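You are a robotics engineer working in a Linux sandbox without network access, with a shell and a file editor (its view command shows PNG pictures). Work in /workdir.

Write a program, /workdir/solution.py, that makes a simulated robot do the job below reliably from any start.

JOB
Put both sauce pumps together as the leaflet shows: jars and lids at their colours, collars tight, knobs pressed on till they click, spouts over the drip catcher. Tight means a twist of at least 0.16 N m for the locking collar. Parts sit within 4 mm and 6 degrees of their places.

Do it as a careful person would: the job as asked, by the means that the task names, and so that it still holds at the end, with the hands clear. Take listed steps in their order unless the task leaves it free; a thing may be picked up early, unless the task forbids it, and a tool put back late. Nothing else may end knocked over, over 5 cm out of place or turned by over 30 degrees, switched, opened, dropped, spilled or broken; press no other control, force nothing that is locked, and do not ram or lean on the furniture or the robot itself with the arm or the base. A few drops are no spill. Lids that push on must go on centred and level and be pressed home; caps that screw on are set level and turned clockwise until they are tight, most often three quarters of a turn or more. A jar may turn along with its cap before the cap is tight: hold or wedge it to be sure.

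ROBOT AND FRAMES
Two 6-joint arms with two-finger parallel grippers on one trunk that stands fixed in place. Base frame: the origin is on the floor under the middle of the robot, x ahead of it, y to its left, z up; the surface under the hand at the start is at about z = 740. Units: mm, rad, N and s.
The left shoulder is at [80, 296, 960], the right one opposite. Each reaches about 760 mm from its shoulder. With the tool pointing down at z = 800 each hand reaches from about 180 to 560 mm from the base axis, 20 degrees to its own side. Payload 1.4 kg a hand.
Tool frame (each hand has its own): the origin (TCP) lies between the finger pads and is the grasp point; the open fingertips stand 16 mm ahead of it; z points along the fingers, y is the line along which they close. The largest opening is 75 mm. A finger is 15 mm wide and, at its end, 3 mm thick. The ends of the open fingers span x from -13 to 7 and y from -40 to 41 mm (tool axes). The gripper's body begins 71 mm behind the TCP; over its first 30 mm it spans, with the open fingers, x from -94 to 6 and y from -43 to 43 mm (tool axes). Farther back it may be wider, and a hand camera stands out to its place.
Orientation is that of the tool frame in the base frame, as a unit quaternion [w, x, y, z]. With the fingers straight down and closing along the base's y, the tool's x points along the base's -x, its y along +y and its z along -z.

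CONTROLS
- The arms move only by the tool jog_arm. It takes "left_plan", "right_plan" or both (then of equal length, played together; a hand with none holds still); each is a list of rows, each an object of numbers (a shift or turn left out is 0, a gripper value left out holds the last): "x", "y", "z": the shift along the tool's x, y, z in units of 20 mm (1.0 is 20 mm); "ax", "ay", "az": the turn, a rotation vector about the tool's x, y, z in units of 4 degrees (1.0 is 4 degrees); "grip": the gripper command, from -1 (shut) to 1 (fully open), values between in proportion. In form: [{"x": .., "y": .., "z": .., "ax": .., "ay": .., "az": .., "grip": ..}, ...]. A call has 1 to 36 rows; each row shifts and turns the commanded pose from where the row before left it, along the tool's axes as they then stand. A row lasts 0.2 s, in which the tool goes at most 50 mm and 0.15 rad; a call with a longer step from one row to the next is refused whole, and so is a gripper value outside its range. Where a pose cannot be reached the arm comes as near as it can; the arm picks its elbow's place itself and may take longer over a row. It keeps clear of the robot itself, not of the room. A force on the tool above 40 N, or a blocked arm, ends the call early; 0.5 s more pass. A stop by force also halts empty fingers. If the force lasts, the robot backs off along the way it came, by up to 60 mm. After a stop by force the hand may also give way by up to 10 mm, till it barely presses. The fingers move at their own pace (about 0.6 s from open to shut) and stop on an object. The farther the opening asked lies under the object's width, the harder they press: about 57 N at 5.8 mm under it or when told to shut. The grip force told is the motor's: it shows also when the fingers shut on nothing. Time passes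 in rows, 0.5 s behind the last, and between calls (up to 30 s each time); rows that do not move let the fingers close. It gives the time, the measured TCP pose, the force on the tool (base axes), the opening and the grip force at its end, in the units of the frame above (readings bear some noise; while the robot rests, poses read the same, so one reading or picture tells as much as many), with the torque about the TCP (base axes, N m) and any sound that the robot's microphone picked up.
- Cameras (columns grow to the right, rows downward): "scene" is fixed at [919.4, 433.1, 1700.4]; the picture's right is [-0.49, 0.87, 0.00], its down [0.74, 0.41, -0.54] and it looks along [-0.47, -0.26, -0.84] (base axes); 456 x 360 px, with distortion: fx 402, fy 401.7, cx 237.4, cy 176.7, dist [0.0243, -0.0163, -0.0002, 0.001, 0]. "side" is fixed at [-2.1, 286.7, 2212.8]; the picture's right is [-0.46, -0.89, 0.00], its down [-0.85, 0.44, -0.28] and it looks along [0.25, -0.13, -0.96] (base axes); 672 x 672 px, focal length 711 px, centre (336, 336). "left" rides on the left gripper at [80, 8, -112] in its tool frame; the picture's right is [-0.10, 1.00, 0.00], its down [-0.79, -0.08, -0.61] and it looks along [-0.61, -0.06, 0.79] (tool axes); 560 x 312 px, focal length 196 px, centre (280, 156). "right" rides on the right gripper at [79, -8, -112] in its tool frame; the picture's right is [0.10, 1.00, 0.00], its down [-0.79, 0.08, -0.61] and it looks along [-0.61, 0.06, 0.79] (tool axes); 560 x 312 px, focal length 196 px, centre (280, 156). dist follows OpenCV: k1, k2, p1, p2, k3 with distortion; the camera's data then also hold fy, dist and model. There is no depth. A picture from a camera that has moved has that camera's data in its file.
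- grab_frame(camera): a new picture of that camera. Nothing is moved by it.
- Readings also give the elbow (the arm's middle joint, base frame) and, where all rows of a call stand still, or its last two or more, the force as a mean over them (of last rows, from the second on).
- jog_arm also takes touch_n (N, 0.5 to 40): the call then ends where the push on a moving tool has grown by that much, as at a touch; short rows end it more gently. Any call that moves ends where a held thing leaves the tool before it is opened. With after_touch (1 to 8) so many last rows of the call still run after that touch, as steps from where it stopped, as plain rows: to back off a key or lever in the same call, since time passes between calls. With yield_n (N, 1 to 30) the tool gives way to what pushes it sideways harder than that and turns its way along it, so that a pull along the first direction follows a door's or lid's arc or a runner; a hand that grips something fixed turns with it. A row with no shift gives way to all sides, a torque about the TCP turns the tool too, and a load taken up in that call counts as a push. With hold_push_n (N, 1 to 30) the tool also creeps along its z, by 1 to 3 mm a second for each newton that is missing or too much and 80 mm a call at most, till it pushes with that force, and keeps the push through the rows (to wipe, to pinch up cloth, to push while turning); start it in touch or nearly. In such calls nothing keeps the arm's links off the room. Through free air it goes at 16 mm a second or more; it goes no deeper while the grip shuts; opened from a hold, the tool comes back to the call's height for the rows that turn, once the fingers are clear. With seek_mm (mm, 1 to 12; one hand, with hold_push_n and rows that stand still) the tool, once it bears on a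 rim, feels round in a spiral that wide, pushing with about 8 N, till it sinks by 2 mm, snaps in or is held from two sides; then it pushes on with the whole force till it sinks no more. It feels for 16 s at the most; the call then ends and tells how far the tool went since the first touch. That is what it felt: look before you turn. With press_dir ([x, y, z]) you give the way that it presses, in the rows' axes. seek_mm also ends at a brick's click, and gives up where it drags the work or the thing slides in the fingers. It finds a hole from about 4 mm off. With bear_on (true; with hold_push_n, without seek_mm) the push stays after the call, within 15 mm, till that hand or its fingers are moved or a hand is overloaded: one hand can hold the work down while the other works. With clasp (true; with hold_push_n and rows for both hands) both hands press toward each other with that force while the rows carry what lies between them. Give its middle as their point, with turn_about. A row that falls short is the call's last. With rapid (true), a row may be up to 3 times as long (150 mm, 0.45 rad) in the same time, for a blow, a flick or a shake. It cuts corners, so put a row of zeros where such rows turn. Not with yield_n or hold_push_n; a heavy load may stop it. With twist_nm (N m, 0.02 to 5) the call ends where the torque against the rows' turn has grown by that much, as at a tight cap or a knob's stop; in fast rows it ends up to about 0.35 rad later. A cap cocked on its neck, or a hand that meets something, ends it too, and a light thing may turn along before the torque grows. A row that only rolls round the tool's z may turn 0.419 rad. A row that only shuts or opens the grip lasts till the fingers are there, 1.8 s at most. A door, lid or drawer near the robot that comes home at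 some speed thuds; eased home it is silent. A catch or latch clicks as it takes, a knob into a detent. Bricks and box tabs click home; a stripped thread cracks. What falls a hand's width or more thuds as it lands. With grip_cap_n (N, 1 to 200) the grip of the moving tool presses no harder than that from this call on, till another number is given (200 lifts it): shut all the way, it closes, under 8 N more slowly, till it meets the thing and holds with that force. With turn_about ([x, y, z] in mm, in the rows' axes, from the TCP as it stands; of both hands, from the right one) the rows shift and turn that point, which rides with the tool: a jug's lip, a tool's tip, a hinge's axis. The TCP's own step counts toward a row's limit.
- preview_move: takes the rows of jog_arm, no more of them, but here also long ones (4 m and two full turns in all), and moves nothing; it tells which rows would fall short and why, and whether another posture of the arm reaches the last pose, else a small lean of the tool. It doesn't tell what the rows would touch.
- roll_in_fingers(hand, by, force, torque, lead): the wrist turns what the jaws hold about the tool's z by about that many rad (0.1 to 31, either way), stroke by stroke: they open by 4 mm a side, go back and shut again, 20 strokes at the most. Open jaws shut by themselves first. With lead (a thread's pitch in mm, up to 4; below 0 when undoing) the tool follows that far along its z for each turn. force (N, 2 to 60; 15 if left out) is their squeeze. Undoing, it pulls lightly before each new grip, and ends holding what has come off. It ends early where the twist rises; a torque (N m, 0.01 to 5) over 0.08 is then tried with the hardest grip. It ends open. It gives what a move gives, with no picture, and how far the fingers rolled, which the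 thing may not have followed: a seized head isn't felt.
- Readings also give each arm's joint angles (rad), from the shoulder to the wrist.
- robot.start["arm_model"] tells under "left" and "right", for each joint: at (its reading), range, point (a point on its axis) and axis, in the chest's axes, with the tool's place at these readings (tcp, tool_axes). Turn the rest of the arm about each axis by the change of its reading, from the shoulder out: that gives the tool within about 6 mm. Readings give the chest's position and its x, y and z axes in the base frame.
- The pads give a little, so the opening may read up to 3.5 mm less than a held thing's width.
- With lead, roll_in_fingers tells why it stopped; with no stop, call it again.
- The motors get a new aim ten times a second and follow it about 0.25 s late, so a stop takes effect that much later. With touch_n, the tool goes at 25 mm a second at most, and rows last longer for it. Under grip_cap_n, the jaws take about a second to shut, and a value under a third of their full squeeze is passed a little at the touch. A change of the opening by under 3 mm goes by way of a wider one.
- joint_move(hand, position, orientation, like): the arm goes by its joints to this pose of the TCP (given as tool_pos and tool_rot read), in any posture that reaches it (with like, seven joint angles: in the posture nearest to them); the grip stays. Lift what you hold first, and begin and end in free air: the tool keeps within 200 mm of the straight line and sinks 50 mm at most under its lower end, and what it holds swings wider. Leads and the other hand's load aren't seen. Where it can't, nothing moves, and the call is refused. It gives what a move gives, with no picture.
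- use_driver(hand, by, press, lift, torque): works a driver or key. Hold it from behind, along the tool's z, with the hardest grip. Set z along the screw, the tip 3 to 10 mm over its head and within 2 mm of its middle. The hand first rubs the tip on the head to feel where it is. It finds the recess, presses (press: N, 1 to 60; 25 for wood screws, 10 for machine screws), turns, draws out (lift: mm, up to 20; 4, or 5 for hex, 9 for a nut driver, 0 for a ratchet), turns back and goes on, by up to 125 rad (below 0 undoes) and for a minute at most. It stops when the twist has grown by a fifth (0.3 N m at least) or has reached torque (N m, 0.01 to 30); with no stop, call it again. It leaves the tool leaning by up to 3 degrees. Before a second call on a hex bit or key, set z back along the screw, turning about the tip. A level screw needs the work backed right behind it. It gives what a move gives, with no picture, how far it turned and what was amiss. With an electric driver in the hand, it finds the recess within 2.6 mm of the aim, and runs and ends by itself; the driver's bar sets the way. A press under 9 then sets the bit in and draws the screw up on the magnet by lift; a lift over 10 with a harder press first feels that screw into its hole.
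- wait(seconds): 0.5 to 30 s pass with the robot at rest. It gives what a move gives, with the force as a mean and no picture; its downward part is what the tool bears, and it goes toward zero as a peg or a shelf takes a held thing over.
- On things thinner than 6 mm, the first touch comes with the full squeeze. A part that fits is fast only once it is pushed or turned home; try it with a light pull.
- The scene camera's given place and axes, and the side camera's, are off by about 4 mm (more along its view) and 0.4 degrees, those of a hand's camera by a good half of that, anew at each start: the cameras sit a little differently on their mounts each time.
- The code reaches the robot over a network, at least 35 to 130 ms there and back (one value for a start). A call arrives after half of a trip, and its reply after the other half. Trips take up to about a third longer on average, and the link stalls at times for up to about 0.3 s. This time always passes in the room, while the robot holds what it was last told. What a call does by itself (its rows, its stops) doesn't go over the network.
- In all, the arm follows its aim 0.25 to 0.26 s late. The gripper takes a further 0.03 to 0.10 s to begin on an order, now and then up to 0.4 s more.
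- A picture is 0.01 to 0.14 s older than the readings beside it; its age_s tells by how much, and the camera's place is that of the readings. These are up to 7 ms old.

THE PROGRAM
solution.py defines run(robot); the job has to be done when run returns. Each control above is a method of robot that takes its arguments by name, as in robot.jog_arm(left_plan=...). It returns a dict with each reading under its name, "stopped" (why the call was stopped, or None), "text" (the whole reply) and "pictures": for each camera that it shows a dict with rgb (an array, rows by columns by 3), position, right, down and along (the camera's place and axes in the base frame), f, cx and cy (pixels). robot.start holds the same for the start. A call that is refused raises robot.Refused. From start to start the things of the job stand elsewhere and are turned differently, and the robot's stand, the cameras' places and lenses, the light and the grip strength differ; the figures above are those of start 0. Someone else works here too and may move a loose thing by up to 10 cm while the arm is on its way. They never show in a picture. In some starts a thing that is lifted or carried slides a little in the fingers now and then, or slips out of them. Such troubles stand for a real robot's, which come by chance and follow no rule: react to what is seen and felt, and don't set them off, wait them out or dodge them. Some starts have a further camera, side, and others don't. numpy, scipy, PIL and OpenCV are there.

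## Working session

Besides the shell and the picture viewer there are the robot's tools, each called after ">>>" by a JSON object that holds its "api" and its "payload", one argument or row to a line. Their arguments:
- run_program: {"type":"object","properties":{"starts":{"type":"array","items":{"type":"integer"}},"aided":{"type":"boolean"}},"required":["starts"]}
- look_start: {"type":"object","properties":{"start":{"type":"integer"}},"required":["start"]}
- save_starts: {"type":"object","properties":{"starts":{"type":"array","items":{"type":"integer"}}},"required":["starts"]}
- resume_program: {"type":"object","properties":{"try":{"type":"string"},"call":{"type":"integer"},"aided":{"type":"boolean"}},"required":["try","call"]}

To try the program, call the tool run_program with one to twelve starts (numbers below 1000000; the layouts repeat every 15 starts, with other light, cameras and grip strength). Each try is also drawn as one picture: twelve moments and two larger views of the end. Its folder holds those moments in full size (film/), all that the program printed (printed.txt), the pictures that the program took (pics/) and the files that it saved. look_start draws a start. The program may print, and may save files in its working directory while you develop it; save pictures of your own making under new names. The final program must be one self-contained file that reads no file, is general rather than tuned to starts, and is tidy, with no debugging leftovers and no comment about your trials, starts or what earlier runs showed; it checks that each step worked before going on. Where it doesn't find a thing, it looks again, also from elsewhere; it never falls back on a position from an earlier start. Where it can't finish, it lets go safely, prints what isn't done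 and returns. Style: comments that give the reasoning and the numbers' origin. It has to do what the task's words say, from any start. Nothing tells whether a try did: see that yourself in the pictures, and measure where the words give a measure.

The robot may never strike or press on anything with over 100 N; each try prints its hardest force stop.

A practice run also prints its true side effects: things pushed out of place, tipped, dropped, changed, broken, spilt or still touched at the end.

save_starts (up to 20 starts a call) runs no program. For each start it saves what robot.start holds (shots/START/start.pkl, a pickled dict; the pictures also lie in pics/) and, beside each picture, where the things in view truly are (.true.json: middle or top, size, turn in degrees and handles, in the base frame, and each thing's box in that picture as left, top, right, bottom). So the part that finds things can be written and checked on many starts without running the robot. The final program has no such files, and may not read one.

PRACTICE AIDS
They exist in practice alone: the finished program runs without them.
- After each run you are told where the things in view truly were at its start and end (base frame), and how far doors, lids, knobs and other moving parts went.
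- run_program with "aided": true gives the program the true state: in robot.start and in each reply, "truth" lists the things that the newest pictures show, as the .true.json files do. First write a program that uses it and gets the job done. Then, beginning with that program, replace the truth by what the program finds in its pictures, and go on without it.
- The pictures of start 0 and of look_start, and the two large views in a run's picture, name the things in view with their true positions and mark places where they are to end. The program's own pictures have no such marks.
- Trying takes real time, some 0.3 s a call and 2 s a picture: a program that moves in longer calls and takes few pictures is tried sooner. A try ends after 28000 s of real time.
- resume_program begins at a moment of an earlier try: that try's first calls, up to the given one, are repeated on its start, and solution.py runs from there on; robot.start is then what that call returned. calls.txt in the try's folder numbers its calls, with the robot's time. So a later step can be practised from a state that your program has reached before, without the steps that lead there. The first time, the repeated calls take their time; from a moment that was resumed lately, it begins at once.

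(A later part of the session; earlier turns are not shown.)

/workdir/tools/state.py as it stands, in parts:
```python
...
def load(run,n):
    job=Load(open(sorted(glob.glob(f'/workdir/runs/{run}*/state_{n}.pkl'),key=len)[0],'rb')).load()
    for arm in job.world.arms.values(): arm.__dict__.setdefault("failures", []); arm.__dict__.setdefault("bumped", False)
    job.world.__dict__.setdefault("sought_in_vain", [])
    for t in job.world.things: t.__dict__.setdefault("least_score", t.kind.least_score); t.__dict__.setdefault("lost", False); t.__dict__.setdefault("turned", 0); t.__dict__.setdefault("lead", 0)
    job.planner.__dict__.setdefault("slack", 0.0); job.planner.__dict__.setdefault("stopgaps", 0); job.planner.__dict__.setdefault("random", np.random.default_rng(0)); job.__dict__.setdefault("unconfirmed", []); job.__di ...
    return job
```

>>> {"api": "run_program", "payload": {
  "starts": [121,122,123,125,128,129,131,132,133,134]
}}

```text
start 121: the program ran to its end; ended at 1213 s after 727 calls; force stops 0; side effects: none; picture: runs/046_start121/film.png
truly, at the start (base frame, mm): pump stand middle [558.0, 174.0, 766.0], turned -89.0 degrees; drip catcher middle [377.0, 505.0, 757.0], turned -90.0 degrees; red sauce jar middle [489.0, 528.0, 790.0], turned -19.0 degrees; pump body middle [620.0, 633.0, 797.0], turned 38.0 degrees; red jar lid middle [420.0, 345.0, 764.0], turned -90.0 degrees; valve ball middle [365.0, 114.0, 747.0], turned -93.0 degrees; pump spring middle [360.0, 152.0, 762.0], turned -72.0 degrees; pump plunger middle [600.0, -5.0, 792.0], turned -90.0 degrees; pump spout middle [566.0, -183.0, 756.0], turned 14.0 degrees; yellow sauce jar middle [485.0, 676.0, 782.0], turned 142.0 degrees; pump body middle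 [671.0, 499.0, 796.0], turned -4.0 degrees; yellow jar lid middle [563.0, 345.0, 764.0], turned -90.0 degrees; valve ball middle [467.0, -23.0, 755.0], turned -2.0 degrees; pump spring middle [495.0, -90.0, 770.0], turned 102.0 degrees; pump plunger middle [600.0, -75.0, 792.0], turned -90.0 degrees; pump spout middle [616.0, -327.0, 748.0], turned 175.0 degrees
truly, at the end (base frame, mm): pump stand middle [401.0, 165.0, 766.0], turned -86.0 degrees; drip catcher middle [342.0, 159.0, 756.0], turned -86.0 degrees; red sauce jar middle [429.0, 217.0, 790.0], turned -87.0 degrees; pump body middle [436.0, 117.0, 804.0], turned -87.0 degrees; red jar lid middle [429.0, 216.0, 837.0], turned -88.0 degrees; valve ball middle [456.0, 118.0, 767.0], turned -130.0 degrees; pump spring middle [448.0, 217.0, 800.0], turned 17.0 degrees; pump plunger middle [449.0, 217.0, 867.0], turned -55.0 degrees; pump spout middle [368.0, 213.0, 853.0], turned -87.0 degrees; yellow sauce jar middle [435.0, 117.0, 790.0], turned 93.0 degrees; pump body middle [429.0, 216.0, 804.0], turned -88.0 degrees; yellow jar lid middle [435.0, 117.0, 837.0], turned -87.0 degrees; valve ball middle [448.0, 218.0, 767.0], turned 118.0 degrees; pump spring middle [456.0, 118.0, 800.0], turned 175.0 degrees; pump plunger middle [456.0, 118.0, 867.0], turned -78.0 degrees; pump spout middle [376.0, 113.0, 853.0], turned -87.0 degrees

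start 122: the program ran to its end; ended at 1460 s after 780 calls; force stops 0; side effects: pu ball1 on the floor; pu spring1 on the floor; picture: runs/046_start122/film.png
truly, at the start (base frame, mm): pump stand middle [432.0, 181.0, 766.0], turned -87.0 degrees; drip catcher middle [277.0, 505.0, 757.0], turned -90.0 degrees; red sauce jar middle [365.0, 505.0, 790.0], turned -162.0 degrees; pump body middle [490.0, 655.0, 792.0], turned -79.0 degrees; red jar lid middle [320.0, 345.0, 764.0], turned -90.0 degrees; valve ball middle [326.0, -313.0, 747.0], turned 97.0 degrees; pump spring middle [245.0, 73.0, 750.0], turned -7.0 degrees; pump plunger middle [500.0, -5.0, 792.0], turned -90.0 degrees; pump spout middle [661.0, -211.0, 748.0], turned -14.0 degrees; yellow sauce jar middle [334.0, 685.0, 782.0], turned -6.0 degrees; pump body middle [609.0, 470.0, 792.0], turned -20.0 degrees; yellow jar lid middle [463.0, 345.0, 764.0], turned -90.0 degrees; valve ball middle [280.0, 85.0, 747.0], turned 26.0 degrees; pump spring middle [302.0, 62.0, 750.0], turned -176.0 degrees; pump plunger middle [500.0, -75.0, 792.0], turned -90.0 degrees; pump spout middle [580.0, -342.0, 748.0], turned 50.0 degrees
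truly, at the end (base frame, mm): pump stand middle [405.0, 155.0, 766.0], turned -84.0 degrees; drip catcher middle [346.0, 148.0, 756.0], turned -84.0 degrees; red sauce jar middle [430.0, 208.0, 790.0], turned -84.0 degrees; pump body middle [430.0, 209.0, 804.0], turned -84.0 degrees; red jar lid middle [431.0, 208.0, 837.0], turned -84.0 degrees; valve ball middle [326.0, -313.0, 747.0], turned 97.0 degrees; pump spring middle [204.0, 67.0, 750.0], turned -75.0 degrees; pump plunger middle [500.0, -5.0, 792.0], turned -90.0 degrees; pump spout middle [661.0, -211.0, 748.0], turned -14.0 degrees; yellow sauce jar middle [441.0, 108.0, 790.0], turned -84.0 degrees; pump body middle [440.0, 107.0, 804.0], turned -84.0 degrees; yellow jar lid middle [441.0, 106.0, 837.0], turned -84.0 degrees; pump spring middle [177.0, 691.0, 10.0], turned 4.0 degrees; pump plunger middle [500.0, -75.0, 792.0], turned -90.0 degrees; pump spout middle [580.0, -342.0, 748.0], turned 50.0 degrees; locking collar middle [271.0, -168.0, 757.0], turned -114.0 degrees
Not done: ball (red), ball (yellow), spring (red), spring (yellow), plunger (red), plunger (yellow), collar (red), collar (yellow), knob (red), knob (yellow), spout (red), spout (yellow); the ball was lost from sight

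start 123: the program ran to its end; ended at 1305 s after 793 calls; force stops 0; side effects: none; picture: runs/046_start123/film.png
truly, at the start (base frame, mm): pump stand middle [488.0, 107.0, 766.0], turned -97.0 degrees; drip catcher middle [336.0, 548.0, 757.0], turned 91.0 degrees; red sauce jar middle [427.0, 420.0, 790.0], turned -90.0 degrees; pump body middle [676.0, 631.0, 792.0], turned 41.0 degrees; red jar lid middle [370.0, 295.0, 764.0], turned -90.0 degrees; valve ball middle [505.0, -38.0, 755.0], turned 101.0 degrees; pump spring middle [349.0, 199.0, 762.0], turned 138.0 degrees; pump plunger middle [550.0, -55.0, 792.0], turned -90.0 degrees; pump spout middle [498.0, -176.0, 756.0], turned -173.0 degrees; yellow sauce jar middle [485.0, 602.0, 782.0], turned -107.0 degrees; pump body middle [611.0, 434.0, 798.0], turned 124.0 degrees; yellow jar lid middle [513.0, 295.0, 764.0], turned -90.0 degrees; valve ball middle [280.0, 23.0, 747.0], turned 148.0 degrees; pump spring middle [314.0, 147.0, 762.0], turned -35.0 degrees; pump plunger middle [550.0, -125.0, 792.0], turned -90.0 degrees; pump spout middle [583.0, -277.0, 752.0], turned 122.0 degrees
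truly, at the end (base frame, mm): pump stand middle [361.0, 97.0, 766.0], turned -94.0 degrees; drip catcher middle [302.0, 99.0, 756.0], turned -94.0 degrees; red sauce jar middle [396.0, 144.0, 790.0], turned -94.0 degrees; pump body middle [391.0, 44.0, 804.0], turned -93.0 degrees; red jar lid middle [395.0, 144.0, 837.0], turned -95.0 degrees; pump spring middle [417.0, 142.0, 800.0], turned -122.0 degrees; pump plunger middle [417.0, 142.0, 867.0], turned -64.0 degrees; pump spout middle [336.0, 148.0, 853.0], turned -93.0 degrees; yellow sauce jar middle [391.0, 45.0, 790.0], turned -93.0 degrees; pump body middle [396.0, 144.0, 804.0], turned -95.0 degrees; yellow jar lid middle [391.0, 44.0, 837.0], turned -93.0 degrees; valve ball middle [411.0, 43.0, 767.0], turned -140.0 degrees; pump spring middle [411.0, 43.0, 800.0], turned 31.0 degrees; pump plunger middle [412.0, 44.0, 867.0], turned -61.0 degrees; pump spout middle [331.0, 48.0, 853.0], turned -93.0 degrees; locking collar middle [416.0, 142.0, 852.0], turned -132.0 degrees

start 125: the program ran to its end; ended at 1157 s after 691 calls; force stops 0; side effects: none; picture: runs/046_start125/film.png
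truly, at the start (base frame, mm): pump stand middle [501.0, 75.0, 766.0], turned -94.0 degrees; drip catcher middle [368.0, 414.0, 757.0], turned -93.0 degrees; red sauce jar middle [466.0, 374.0, 790.0], turned -93.0 degrees; pump body middle [658.0, 495.0, 798.0], turned -46.0 degrees; red jar lid middle [404.0, 252.0, 764.0], turned -93.0 degrees; valve ball middle [547.0, -49.0, 747.0], turned -112.0 degrees; pump spring middle [417.0, -99.0, 770.0], turned -36.0 degrees; pump plunger middle [600.0, -105.0, 792.0], turned -90.0 degrees; pump spout middle [605.0, -230.0, 756.0], turned -125.0 degrees; yellow sauce jar middle [509.0, 520.0, 789.0], turned -22.0 degrees; pump body middle [651.0, 392.0, 798.0], turned -95.0 degrees; yellow jar lid middle [547.0, 246.0, 764.0], turned -93.0 degrees; pump spring middle [564.0, -255.0, 770.0], turned -175.0 degrees; pump plunger middle [600.0, -175.0, 792.0], turned -90.0 degrees; pump spout middle [537.0, -340.0, 756.0], turned -65.0 degrees; locking collar middle [339.0, -258.0, 756.0], turned 160.0 degrees
truly, at the end (base frame, mm): pump stand middle [373.0, 100.0, 766.0], turned -93.0 degrees; drip catcher middle [313.0, 103.0, 756.0], turned -93.0 degrees; red sauce jar middle [407.0, 148.0, 790.0], turned -94.0 degrees; pump body middle [402.0, 49.0, 804.0], turned -95.0 degrees; red jar lid middle [407.0, 149.0, 837.0], turned -95.0 degrees; valve ball middle [428.0, 148.0, 767.0], turned -22.0 degrees; pump spring middle [428.0, 147.0, 800.0], turned 1.0 degrees; pump plunger middle [428.0, 147.0, 867.0], turned -85.0 degrees; pump spout middle [347.0, 154.0, 853.0], turned -95.0 degrees; yellow sauce jar middle [402.0, 49.0, 790.0], turned -94.0 degrees; pump body middle [408.0, 149.0, 804.0], turned -95.0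 degrees; yellow jar lid middle [401.0, 49.0, 837.0], turned -95.0 degrees; pump spring middle [422.0, 47.0, 800.0], turned -152.0 degrees; pump plunger middle [422.0, 47.0, 867.0], turned -85.0 degrees; pump spout middle [342.0, 54.0, 853.0], turned -94.0 degrees; locking collar middle [428.0, 147.0, 852.0], turned -133.0 degrees

start 128: the program ran to its end; ended at 1255 s after 742 calls; force stops 0; side effects: none; picture: runs/046_start128/film.png
truly, at the start (base frame, mm): pump stand middle [387.0, 100.0, 766.0], turned -89.0 degrees; drip catcher middle [262.0, 465.0, 757.0], turned -82.0 degrees; red sauce jar middle [366.0, 443.0, 790.0], turned -82.0 degrees; pump body middle [560.0, 553.0, 797.0], turned -114.0 degrees; red jar lid middle [326.0, 312.0, 764.0], turned -82.0 degrees; valve ball middle [300.0, -167.0, 755.0], turned -2.0 degrees; pump spring middle [210.0, -60.0, 762.0], turned -169.0 degrees; pump plunger middle [500.0, -55.0, 792.0], turned -90.0 degrees; pump spout middle [510.0, -242.0, 756.0], turned 90.0 degrees; yellow sauce jar middle [344.0, 593.0, 788.0], turned 43.0 degrees; pump body middle [633.0, 441.0, 792.0], turned 70.0 degrees; yellow jar lid middle [467.0, 331.0, 764.0], turned -82.0 degrees; valve ball middle [543.0, -136.0, 755.0], turned -8.0 degrees; pump spring middle [350.0, -259.0, 770.0], turned -105.0 degrees; pump plunger middle [500.0, -125.0, 792.0], turned -90.0 degrees; pump spout middle [525.0, -334.0, 752.0], turned 97.0 degrees
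truly, at the end (base frame, mm): pump stand middle [364.0, 92.0, 766.0], turned -87.0 degrees; drip catcher middle [304.0, 89.0, 756.0], turned -87.0 degrees; red sauce jar middle [392.0, 144.0, 790.0], turned -88.0 degrees; pump body middle [400.0, 43.0, 804.0], turned -88.0 degrees; red jar lid middle [392.0, 144.0, 837.0], turned -88.0 degrees; valve ball middle [420.0, 44.0, 767.0], turned 59.0 degrees; pump spring middle [414.0, 146.0, 800.0], turned 62.0 degrees; pump plunger middle [414.0, 146.0, 867.0], turned -19.0 degrees; pump spout middle [333.0, 142.0, 853.0], turned -86.0 degrees; yellow sauce jar middle [399.0, 44.0, 790.0], turned 92.0 degrees; pump body middle [393.0, 145.0, 804.0], turned -88.0 degrees; yellow jar lid middle [399.0, 44.0, 837.0], turned -88.0 degrees; valve ball middle [413.0, 145.0, 767.0], turned -128.0 degrees; pump spring middle [420.0, 44.0, 800.0], turned -172.0 degrees; pump plunger middle [420.0, 44.0, 867.0], turned -61.0 degrees; pump spout middle [340.0, 40.0, 853.0], turned -88.0 degrees

start 129: the program ran to its end; ended at 1237 s after 741 calls; force stops 0; side effects: none; picture: runs/046_start129/film.png
truly, at the start (base frame, mm): pump stand middle [383.0, 66.0, 766.0], turned -87.0 degrees; drip catcher middle [313.0, 415.0, 757.0], turned 97.0 degrees; red sauce jar middle [405.0, 383.0, 790.0], turned -175.0 degrees; pump body middle [562.0, 472.0, 800.0], turned 167.0 degrees; red jar lid middle [363.0, 282.0, 764.0], turned -86.0 degrees; valve ball middle [527.0, 3.0, 747.0], turned -145.0 degrees; pump spring middle [579.0, 122.0, 762.0], turned 27.0 degrees; pump plunger middle [550.0, -105.0, 792.0], turned -90.0 degrees; pump spout middle [519.0, -240.0, 756.0], turned -116.0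 degrees; yellow sauce jar middle [382.0, 586.0, 787.0], turned 10.0 degrees; pump body middle [701.0, 387.0, 792.0], turned -169.0 degrees; yellow jar lid middle [506.0, 292.0, 764.0], turned -86.0 degrees; valve ball middle [678.0, -222.0, 747.0], turned -173.0 degrees; pump spring middle [552.0, -58.0, 762.0], turned 155.0 degrees; pump plunger middle [550.0, -175.0, 792.0], turned -90.0 degrees; pump spout middle [471.0, -360.0, 752.0], turned 170.0 degrees
truly, at the end (base frame, mm): pump stand middle [359.0, 97.0, 766.0], turned -89.0 degrees; drip catcher middle [300.0, 95.0, 756.0], turned 91.0 degrees; red sauce jar middle [389.0, 147.0, 790.0], turned -90.0 degrees; pump body middle [390.0, 148.0, 804.0], turned -89.0 degrees; red jar lid middle [389.0, 148.0, 837.0], turned -90.0 degrees; valve ball middle [411.0, 149.0, 767.0], turned 162.0 degrees; pump spring middle [410.0, 148.0, 800.0], turned 157.0 degrees; pump plunger middle [410.0, 149.0, 867.0], turned -118.0 degrees; pump spout middle [330.0, 146.0, 853.0], turned -88.0 degrees; yellow sauce jar middle [392.0, 47.0, 790.0], turned -90.0 degrees; pump body middle [393.0, 46.0, 804.0], turned -90.0 degrees; yellow jar lid middle [393.0, 47.0, 837.0], turned -90.0 degrees; valve ball middle [414.0, 46.0, 767.0], turned 116.0 degrees; pump spring middle [414.0, 47.0, 800.0], turned -55.0 degrees; pump plunger middle [413.0, 47.0, 867.0], turned -100.0 degrees; pump spout middle [333.0, 46.0, 853.0], turned -89.0 degrees

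start 131: the program ran to its end; ended at 1165 s after 708 calls; force stops 0; side effects: none; picture: runs/046_start131/film.png
truly, at the start (base frame, mm): pump stand middle [505.0, 223.0, 766.0], turned -93.0 degrees; drip catcher middle [333.0, 556.0, 757.0], turned -91.0 degrees; red sauce jar middle [433.0, 519.0, 790.0], turned -91.0 degrees; pump body middle [578.0, 619.0, 800.0], turned -25.0 degrees; red jar lid middle [374.0, 395.0, 764.0], turned -91.0 degrees; valve ball middle [428.0, -32.0, 755.0], turned -124.0 degrees; pump spring middle [481.0, -152.0, 770.0], turned -12.0 degrees; pump plunger middle [565.0, 52.0, 792.0], turned -91.0 degrees; pump spout middle [580.0, -115.0, 756.0], turned -54.0 degrees; yellow sauce jar middle [445.0, 656.0, 790.0], turned -1.0 degrees; pump body middle [545.0, 517.0, 800.0], turned -91.0 degrees; yellow jar lid middle [517.0, 393.0, 764.0], turned -91.0 degrees; valve ball middle [267.0, 220.0, 747.0], turned 157.0 degrees; pump spring middle [370.0, 313.0, 762.0], turned -53.0 degrees; pump plunger middle [563.0, -18.0, 792.0], turned -91.0 degrees; pump spout middle [532.0, -217.0, 752.0], turned 70.0 degrees
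truly, at the end (base frame, mm): pump stand middle [393.0, 198.0, 766.0], turned -91.0 degrees; drip catcher middle [334.0, 198.0, 756.0], turned -91.0 degrees; red sauce jar middle [426.0, 247.0, 790.0], turned -92.0 degrees; pump body middle [425.0, 147.0, 804.0], turned -92.0 degrees; red jar lid middle [427.0, 246.0, 837.0], turned -93.0 degrees; valve ball middle [446.0, 147.0, 767.0], turned -71.0 degrees; pump spring middle [445.0, 147.0, 800.0], turned 85.0 degrees; pump plunger middle [447.0, 246.0, 867.0], turned -63.0 degrees; pump spout middle [366.0, 250.0, 853.0], turned -92.0 degrees; yellow sauce jar middle [424.0, 147.0, 790.0], turned -92.0 degrees; pump body middle [427.0, 247.0, 804.0], turned -93.0 degrees; yellow jar lid middle [426.0, 148.0, 837.0], turned -92.0 degrees; valve ball middle [448.0, 246.0, 767.0], turned -24.0 degrees; pump spring middle [447.0, 246.0, 800.0], turned 92.0 degrees; pump plunger middle [446.0, 146.0, 867.0], turned -96.0 degrees; pump spout middle [365.0, 149.0, 853.0], turned -92.0 degrees

start 132: the program ran to its end; ended at 1338 s after 768 calls; force stops 0; side effects: none; picture: runs/046_start132/film.png
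truly, at the start (base frame, mm): pump stand middle [544.0, 114.0, 766.0], turned -101.0 degrees; drip catcher middle [373.0, 466.0, 757.0], turned -92.0 degrees; red sauce jar middle [503.0, 407.0, 790.0], turned 10.0 degrees; pump body middle [615.0, 445.0, 800.0], turned 172.0 degrees; red jar lid middle [410.0, 304.0, 764.0], turned -92.0 degrees; valve ball middle [616.0, -175.0, 755.0], turned -100.0 degrees; pump spring middle [398.0, 90.0, 762.0], turned -165.0 degrees; pump plunger middle [599.0, -49.0, 792.0], turned -90.0 degrees; pump spout middle [541.0, -281.0, 756.0], turned -15.0 degrees; yellow sauce jar middle [498.0, 532.0, 790.0], turned -49.0 degrees; pump body middle [761.0, 433.0, 792.0], turned 165.0 degrees; yellow jar lid middle [553.0, 299.0, 764.0], turned -92.0 degrees; valve ball middle [424.0, -60.0, 755.0], turned -119.0 degrees; pump spring middle [420.0, -283.0, 770.0], turned -43.0 degrees; pump plunger middle [599.0, -119.0, 792.0], turned -90.0 degrees; pump spout middle [638.0, -410.0, 748.0], turned -15.0 degrees
truly, at the end (base frame, mm): pump stand middle [410.0, 140.0, 766.0], turned -99.0 degrees; drip catcher middle [351.0, 148.0, 756.0], turned -99.0 degrees; red sauce jar middle [448.0, 184.0, 790.0], turned 79.0 degrees; pump body middle [449.0, 184.0, 804.0], turned -101.0 degrees; red jar lid middle [448.0, 184.0, 837.0], turned -101.0 degrees; valve ball middle [454.0, 80.0, 767.0], turned -38.0 degrees; pump spring middle [469.0, 181.0, 800.0], turned -15.0 degrees; pump plunger middle [468.0, 180.0, 867.0], turned -72.0 degrees; pump spout middle [389.0, 196.0, 853.0], turned -100.0 degrees; yellow sauce jar middle [433.0, 85.0, 790.0], turned -100.0 degrees; pump body middle [433.0, 84.0, 804.0], turned -100.0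 degrees; yellow jar lid middle [433.0, 85.0, 837.0], turned -100.0 degrees; valve ball middle [469.0, 179.0, 767.0], turned -134.0 degrees; pump spring middle [453.0, 80.0, 800.0], turned 17.0 degrees; pump plunger middle [453.0, 81.0, 867.0], turned -93.0 degrees; pump spout middle [374.0, 95.0, 853.0], turned -101.0 degrees

start 133: the program ran to its end; ended at 1247 s after 711 calls; force stops 0; side effects: none; picture: runs/046_start133/film.png
truly, at the start (base frame, mm): pump stand middle [296.0, 118.0, 766.0], turned -18.0 degrees; drip catcher middle [183.0, 488.0, 755.0], turned 87.0 degrees; red sauce jar middle [327.0, 420.0, 790.0], turned -90.0 degrees; pump body middle [606.0, 552.0, 792.0], turned 152.0 degrees; red jar lid middle [270.0, 295.0, 764.0], turned -90.0 degrees; pump spring middle [220.0, -382.0, 762.0], turned 52.0 degrees; pump plunger middle [450.0, -55.0, 792.0], turned -90.0 degrees; pump spout middle [505.0, -190.0, 754.0], turned 164.0 degrees; yellow sauce jar middle [288.0, 636.0, 782.0], turned -71.0 degrees; pump body middle [484.0, 437.0, 800.0], turned 152.0 degrees; yellow jar lid middle [413.0, 295.0, 764.0], turned -90.0 degrees; valve ball middle [266.0, -60.0, 755.0], turned -174.0 degrees; pump spring middle [498.0, 159.0, 762.0], turned -12.0 degrees; pump plunger middle [450.0, -125.0, 792.0], turned -90.0 degrees; pump spout middle [483.0, -320.0, 750.0], turned 121.0 degrees; locking collar middle [204.0, -199.0, 757.0], turned -174.0 degrees
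truly, at the end (base frame, mm): pump stand middle [296.0, 118.0, 766.0], turned -18.0 degrees; drip catcher middle [278.0, 59.0, 756.0], turned -19.0 degrees; red sauce jar middle [258.0, 163.0, 790.0], turned 161.0 degrees; pump body middle [353.0, 131.0, 804.0], turned -19.0 degrees; red jar lid middle [258.0, 163.0, 837.0], turned -19.0 degrees; pump spring middle [359.0, 150.0, 800.0], turned -168.0 degrees; pump plunger middle [264.0, 182.0, 867.0], turned -13.0 degrees; pump spout middle [238.0, 105.0, 853.0], turned -19.0 degrees; yellow sauce jar middle [353.0, 132.0, 790.0], turned 161.0 degrees; pump body middle [257.0, 163.0, 804.0], turned -19.0 degrees; yellow jar lid middle [353.0, 131.0, 837.0], turned -19.0 degrees; valve ball middle [360.0, 149.0, 767.0], turned -125.0 degrees; pump plunger middle [359.0, 150.0, 867.0], turned -109.0 degrees; pump spout middle [334.0, 73.0, 853.0], turned -17.0 degrees; locking collar middle [264.0, 182.0, 852.0], turned 106.0 degrees; pump knob middle [264.0, 182.0, 913.0], turned -150.0 degrees

start 134: the program ran to its end; ended at 1315 s after 779 calls; force stops 0; side effects: none; picture: runs/046_start134/film.png
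truly, at the start (base frame, mm): pump stand middle [459.0, 123.0, 766.0], turned -84.0 degrees; drip catcher middle [258.0, 501.0, 757.0], turned -92.0 degrees; red sauce jar middle [388.0, 441.0, 790.0], turned -1.0 degrees; pump body middle [496.0, 558.0, 800.0], turned -178.0 degrees; red jar lid middle [296.0, 340.0, 764.0], turned -92.0 degrees; valve ball middle [231.0, 261.0, 747.0], turned -51.0 degrees; pump spring middle [257.0, -115.0, 770.0], turned 116.0 degrees; pump plunger middle [500.0, -55.0, 792.0], turned -90.0 degrees; pump spout middle [438.0, -174.0, 756.0], turned -116.0 degrees; yellow sauce jar middle [360.0, 555.0, 790.0], turned -92.0 degrees; pump body middle [504.0, 448.0, 800.0], turned -101.0 degrees; yellow jar lid middle [439.0, 335.0, 764.0], turned -92.0 degrees; valve ball middle [447.0, -301.0, 755.0], turned 63.0 degrees; pump spring middle [348.0, 8.0, 750.0], turned -179.0 degrees; pump plunger middle [500.0, -125.0, 792.0], turned -90.0 degrees; pump spout middle [609.0, -323.0, 748.0], turned 43.0 degrees
truly, at the end (base frame, mm): pump stand middle [357.0, 94.0, 766.0], turned -84.0 degrees; drip catcher middle [297.0, 86.0, 756.0], turned 97.0 degrees; red sauce jar middle [383.0, 147.0, 790.0], turned -85.0 degrees; pump body middle [395.0, 48.0, 804.0], turned -85.0 degrees; red jar lid middle [383.0, 146.0, 837.0], turned -84.0 degrees; valve ball middle [404.0, 148.0, 767.0], turned -18.0 degrees; pump spring middle [404.0, 148.0, 800.0], turned -169.0 degrees; pump plunger middle [404.0, 149.0, 867.0], turned 63.0 degrees; pump spout middle [323.0, 140.0, 853.0], turned -84.0 degrees; yellow sauce jar middle [394.0, 48.0, 790.0], turned -85.0 degrees; pump body middle [384.0, 146.0, 804.0], turned -84.0 degrees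; yellow jar lid middle [394.0, 48.0, 837.0], turned -86.0 degrees; pump spring middle [415.0, 49.0, 800.0], turned 139.0 degrees; pump plunger middle [415.0, 49.0, 867.0], turned -78.0 degrees; pump spout middle [335.0, 43.0, 853.0], turned -85.0 degrees; locking collar middle [403.0, 148.0, 852.0], turned 60.0 degrees
```

```bash
cd /workdir; cmp solution.py runs/046_start121/solution.py && echo same; wc -c runs/046_*/printed.txt | head -10; python3 - <<'EOF'
import cv2,glob,json,numpy as np
ims=[]
for s in (121,123,125,128,129,131,132,133,134):
    f=sorted(glob.glob(f'runs/046_start{s}/pics/*_[lr]*.png'),key=lambda p:int(p.split('/')[-1].split('_')[0]))[-1]
    im=cv2.imread(f); im=cv2.resize(im,(504,281),interpolation=cv2.INTER_CUBIC); cv2.putText(im,str(s),(5,20),0,.7,(0,0,255),2); ims.append(im)
cv2.imwrite('view/a.png',np.vstack([np.hstack(ims[i:i+3]) for i in (0,3,6)]))
fs=sorted(glob.glob('runs/046_start122/pics/*_[lr]*.png'),key=lambda p:int(p.split('/')[-1].split('_')[0]))
fs=[f for f in fs if 41<int(f.split('/')[-1].split('_')[0])<260 and json.load(open(f[:-3]+'json'))['position'][2]<985][:24]
ims=[]
for f in fs:
    im=cv2.resize(cv2.imread(f),(392,218)); cv2.putText(im,f.split('/')[-1][:-4]+str(np.round(json.load(open(f[:-3]+'json'))['position']).astype(int)),(5,16),0,.5,(0,0,255),2); ims.append(im)
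ims+=[np.zeros_like(ims[0])]*(-len(ims)%4)
cv2.imwrite('view/b.png',np.vstack([np.hstack(ims[i:i+4]) for i in range(0,len(ims),4)]))
EOF
grep -ciE 'stop|left the tool' runs/046_*/calls.txt | head -3
```

```text
same
  0 runs/046_start121/printed.txt
217 runs/046_start122/printed.txt
  0 runs/046_start123/printed.txt
  0 runs/046_start125/printed.txt
  0 runs/046_start128/printed.txt
  0 runs/046_start129/printed.txt
  0 runs/046_start131/printed.txt
  0 runs/046_start132/printed.txt
  0 runs/046_start133/printed.txt
  0 runs/046_start134/printed.txt
runs/046_start121/calls.txt:0
runs/046_start122/calls.txt:0
runs/046_start123/calls.txt:0
```

View /workdir/view/a.png

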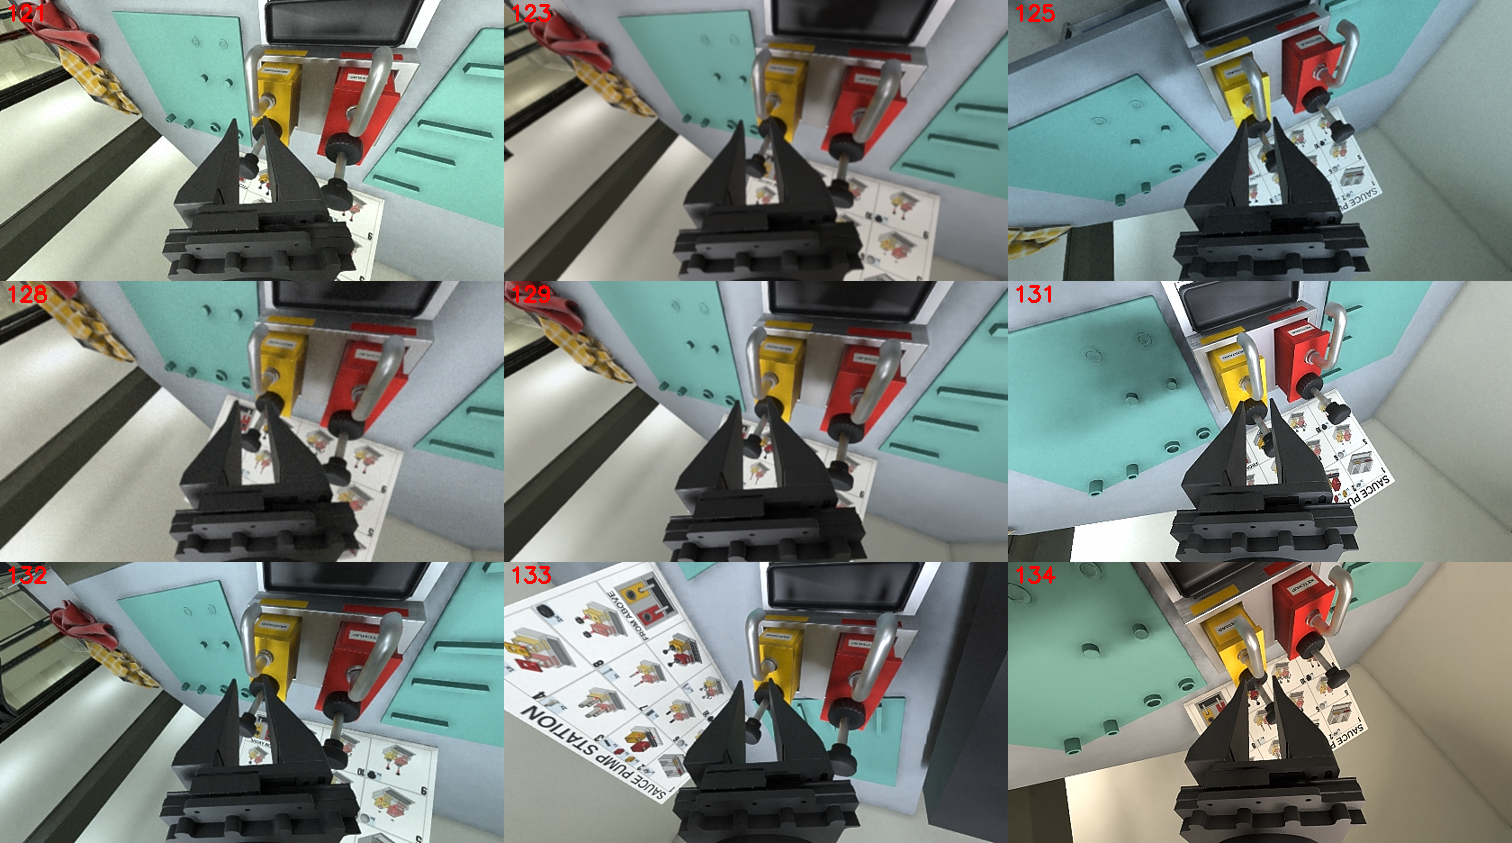

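View /workdir/view/b.png

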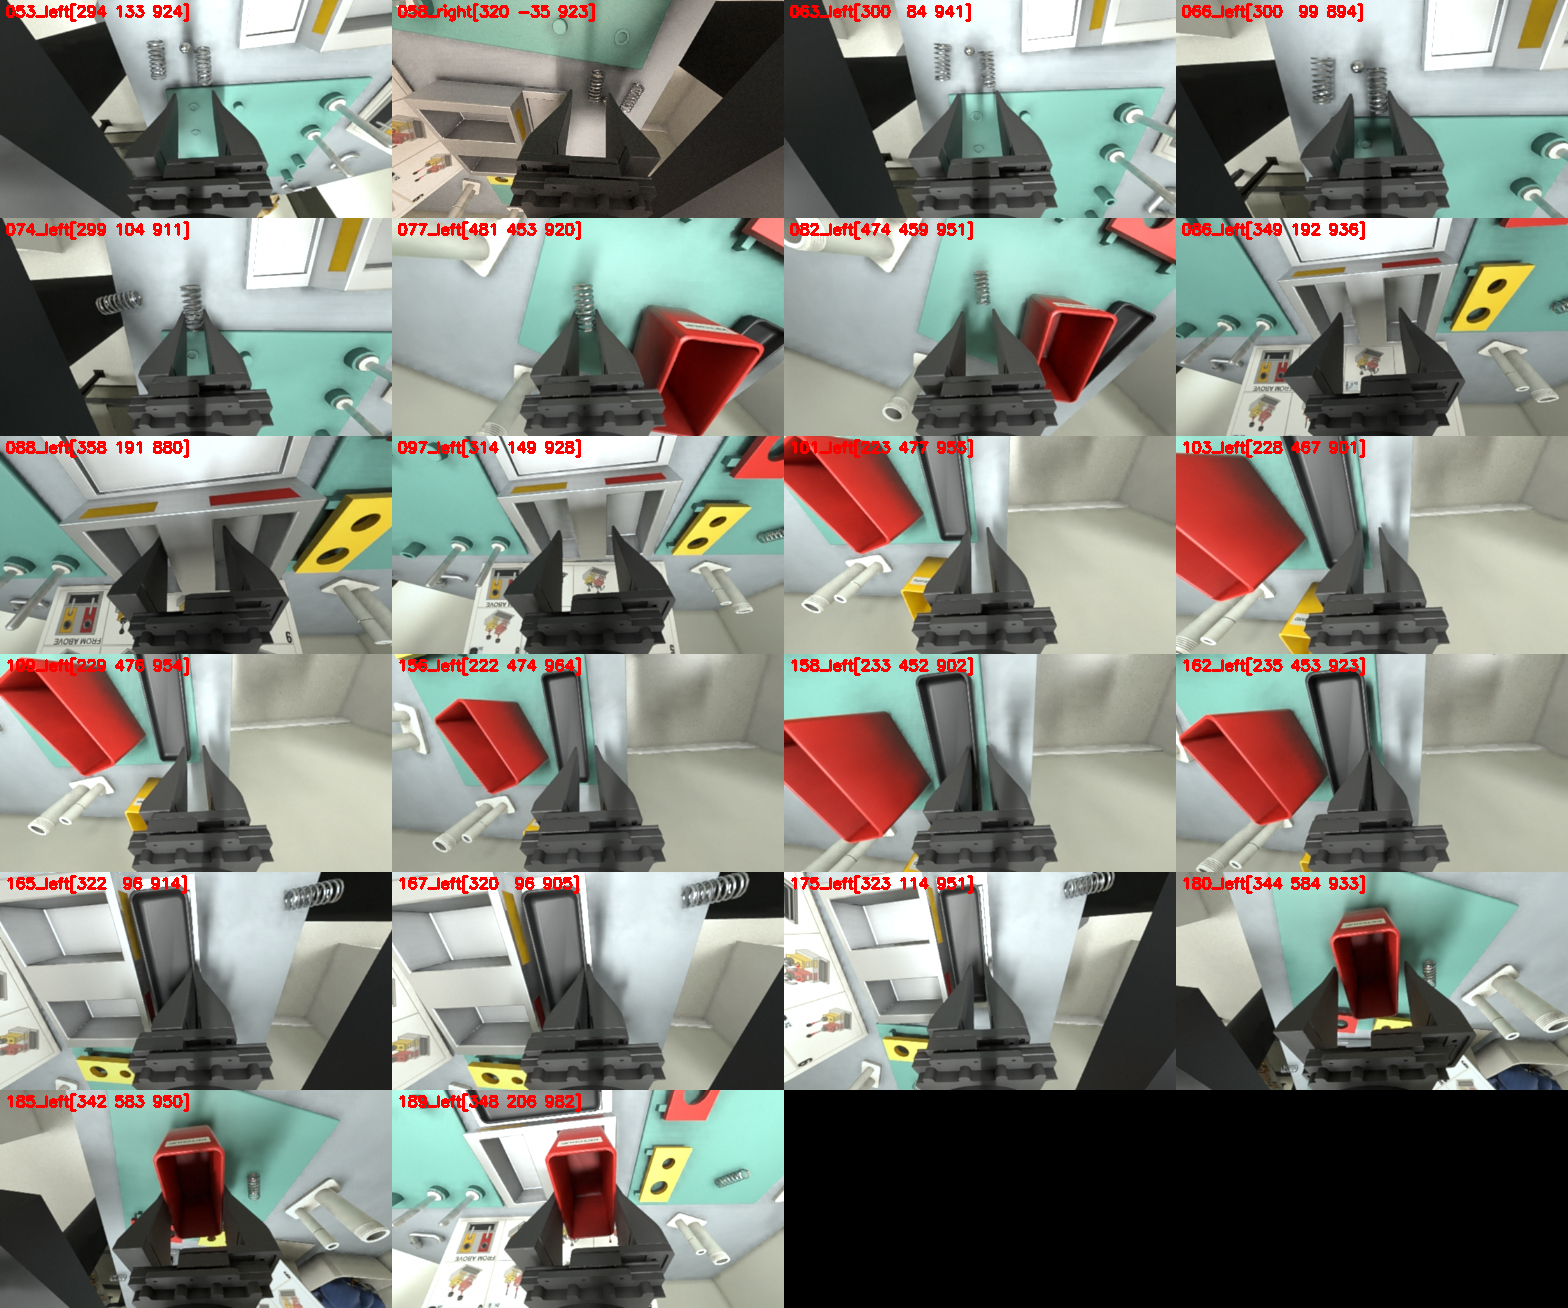

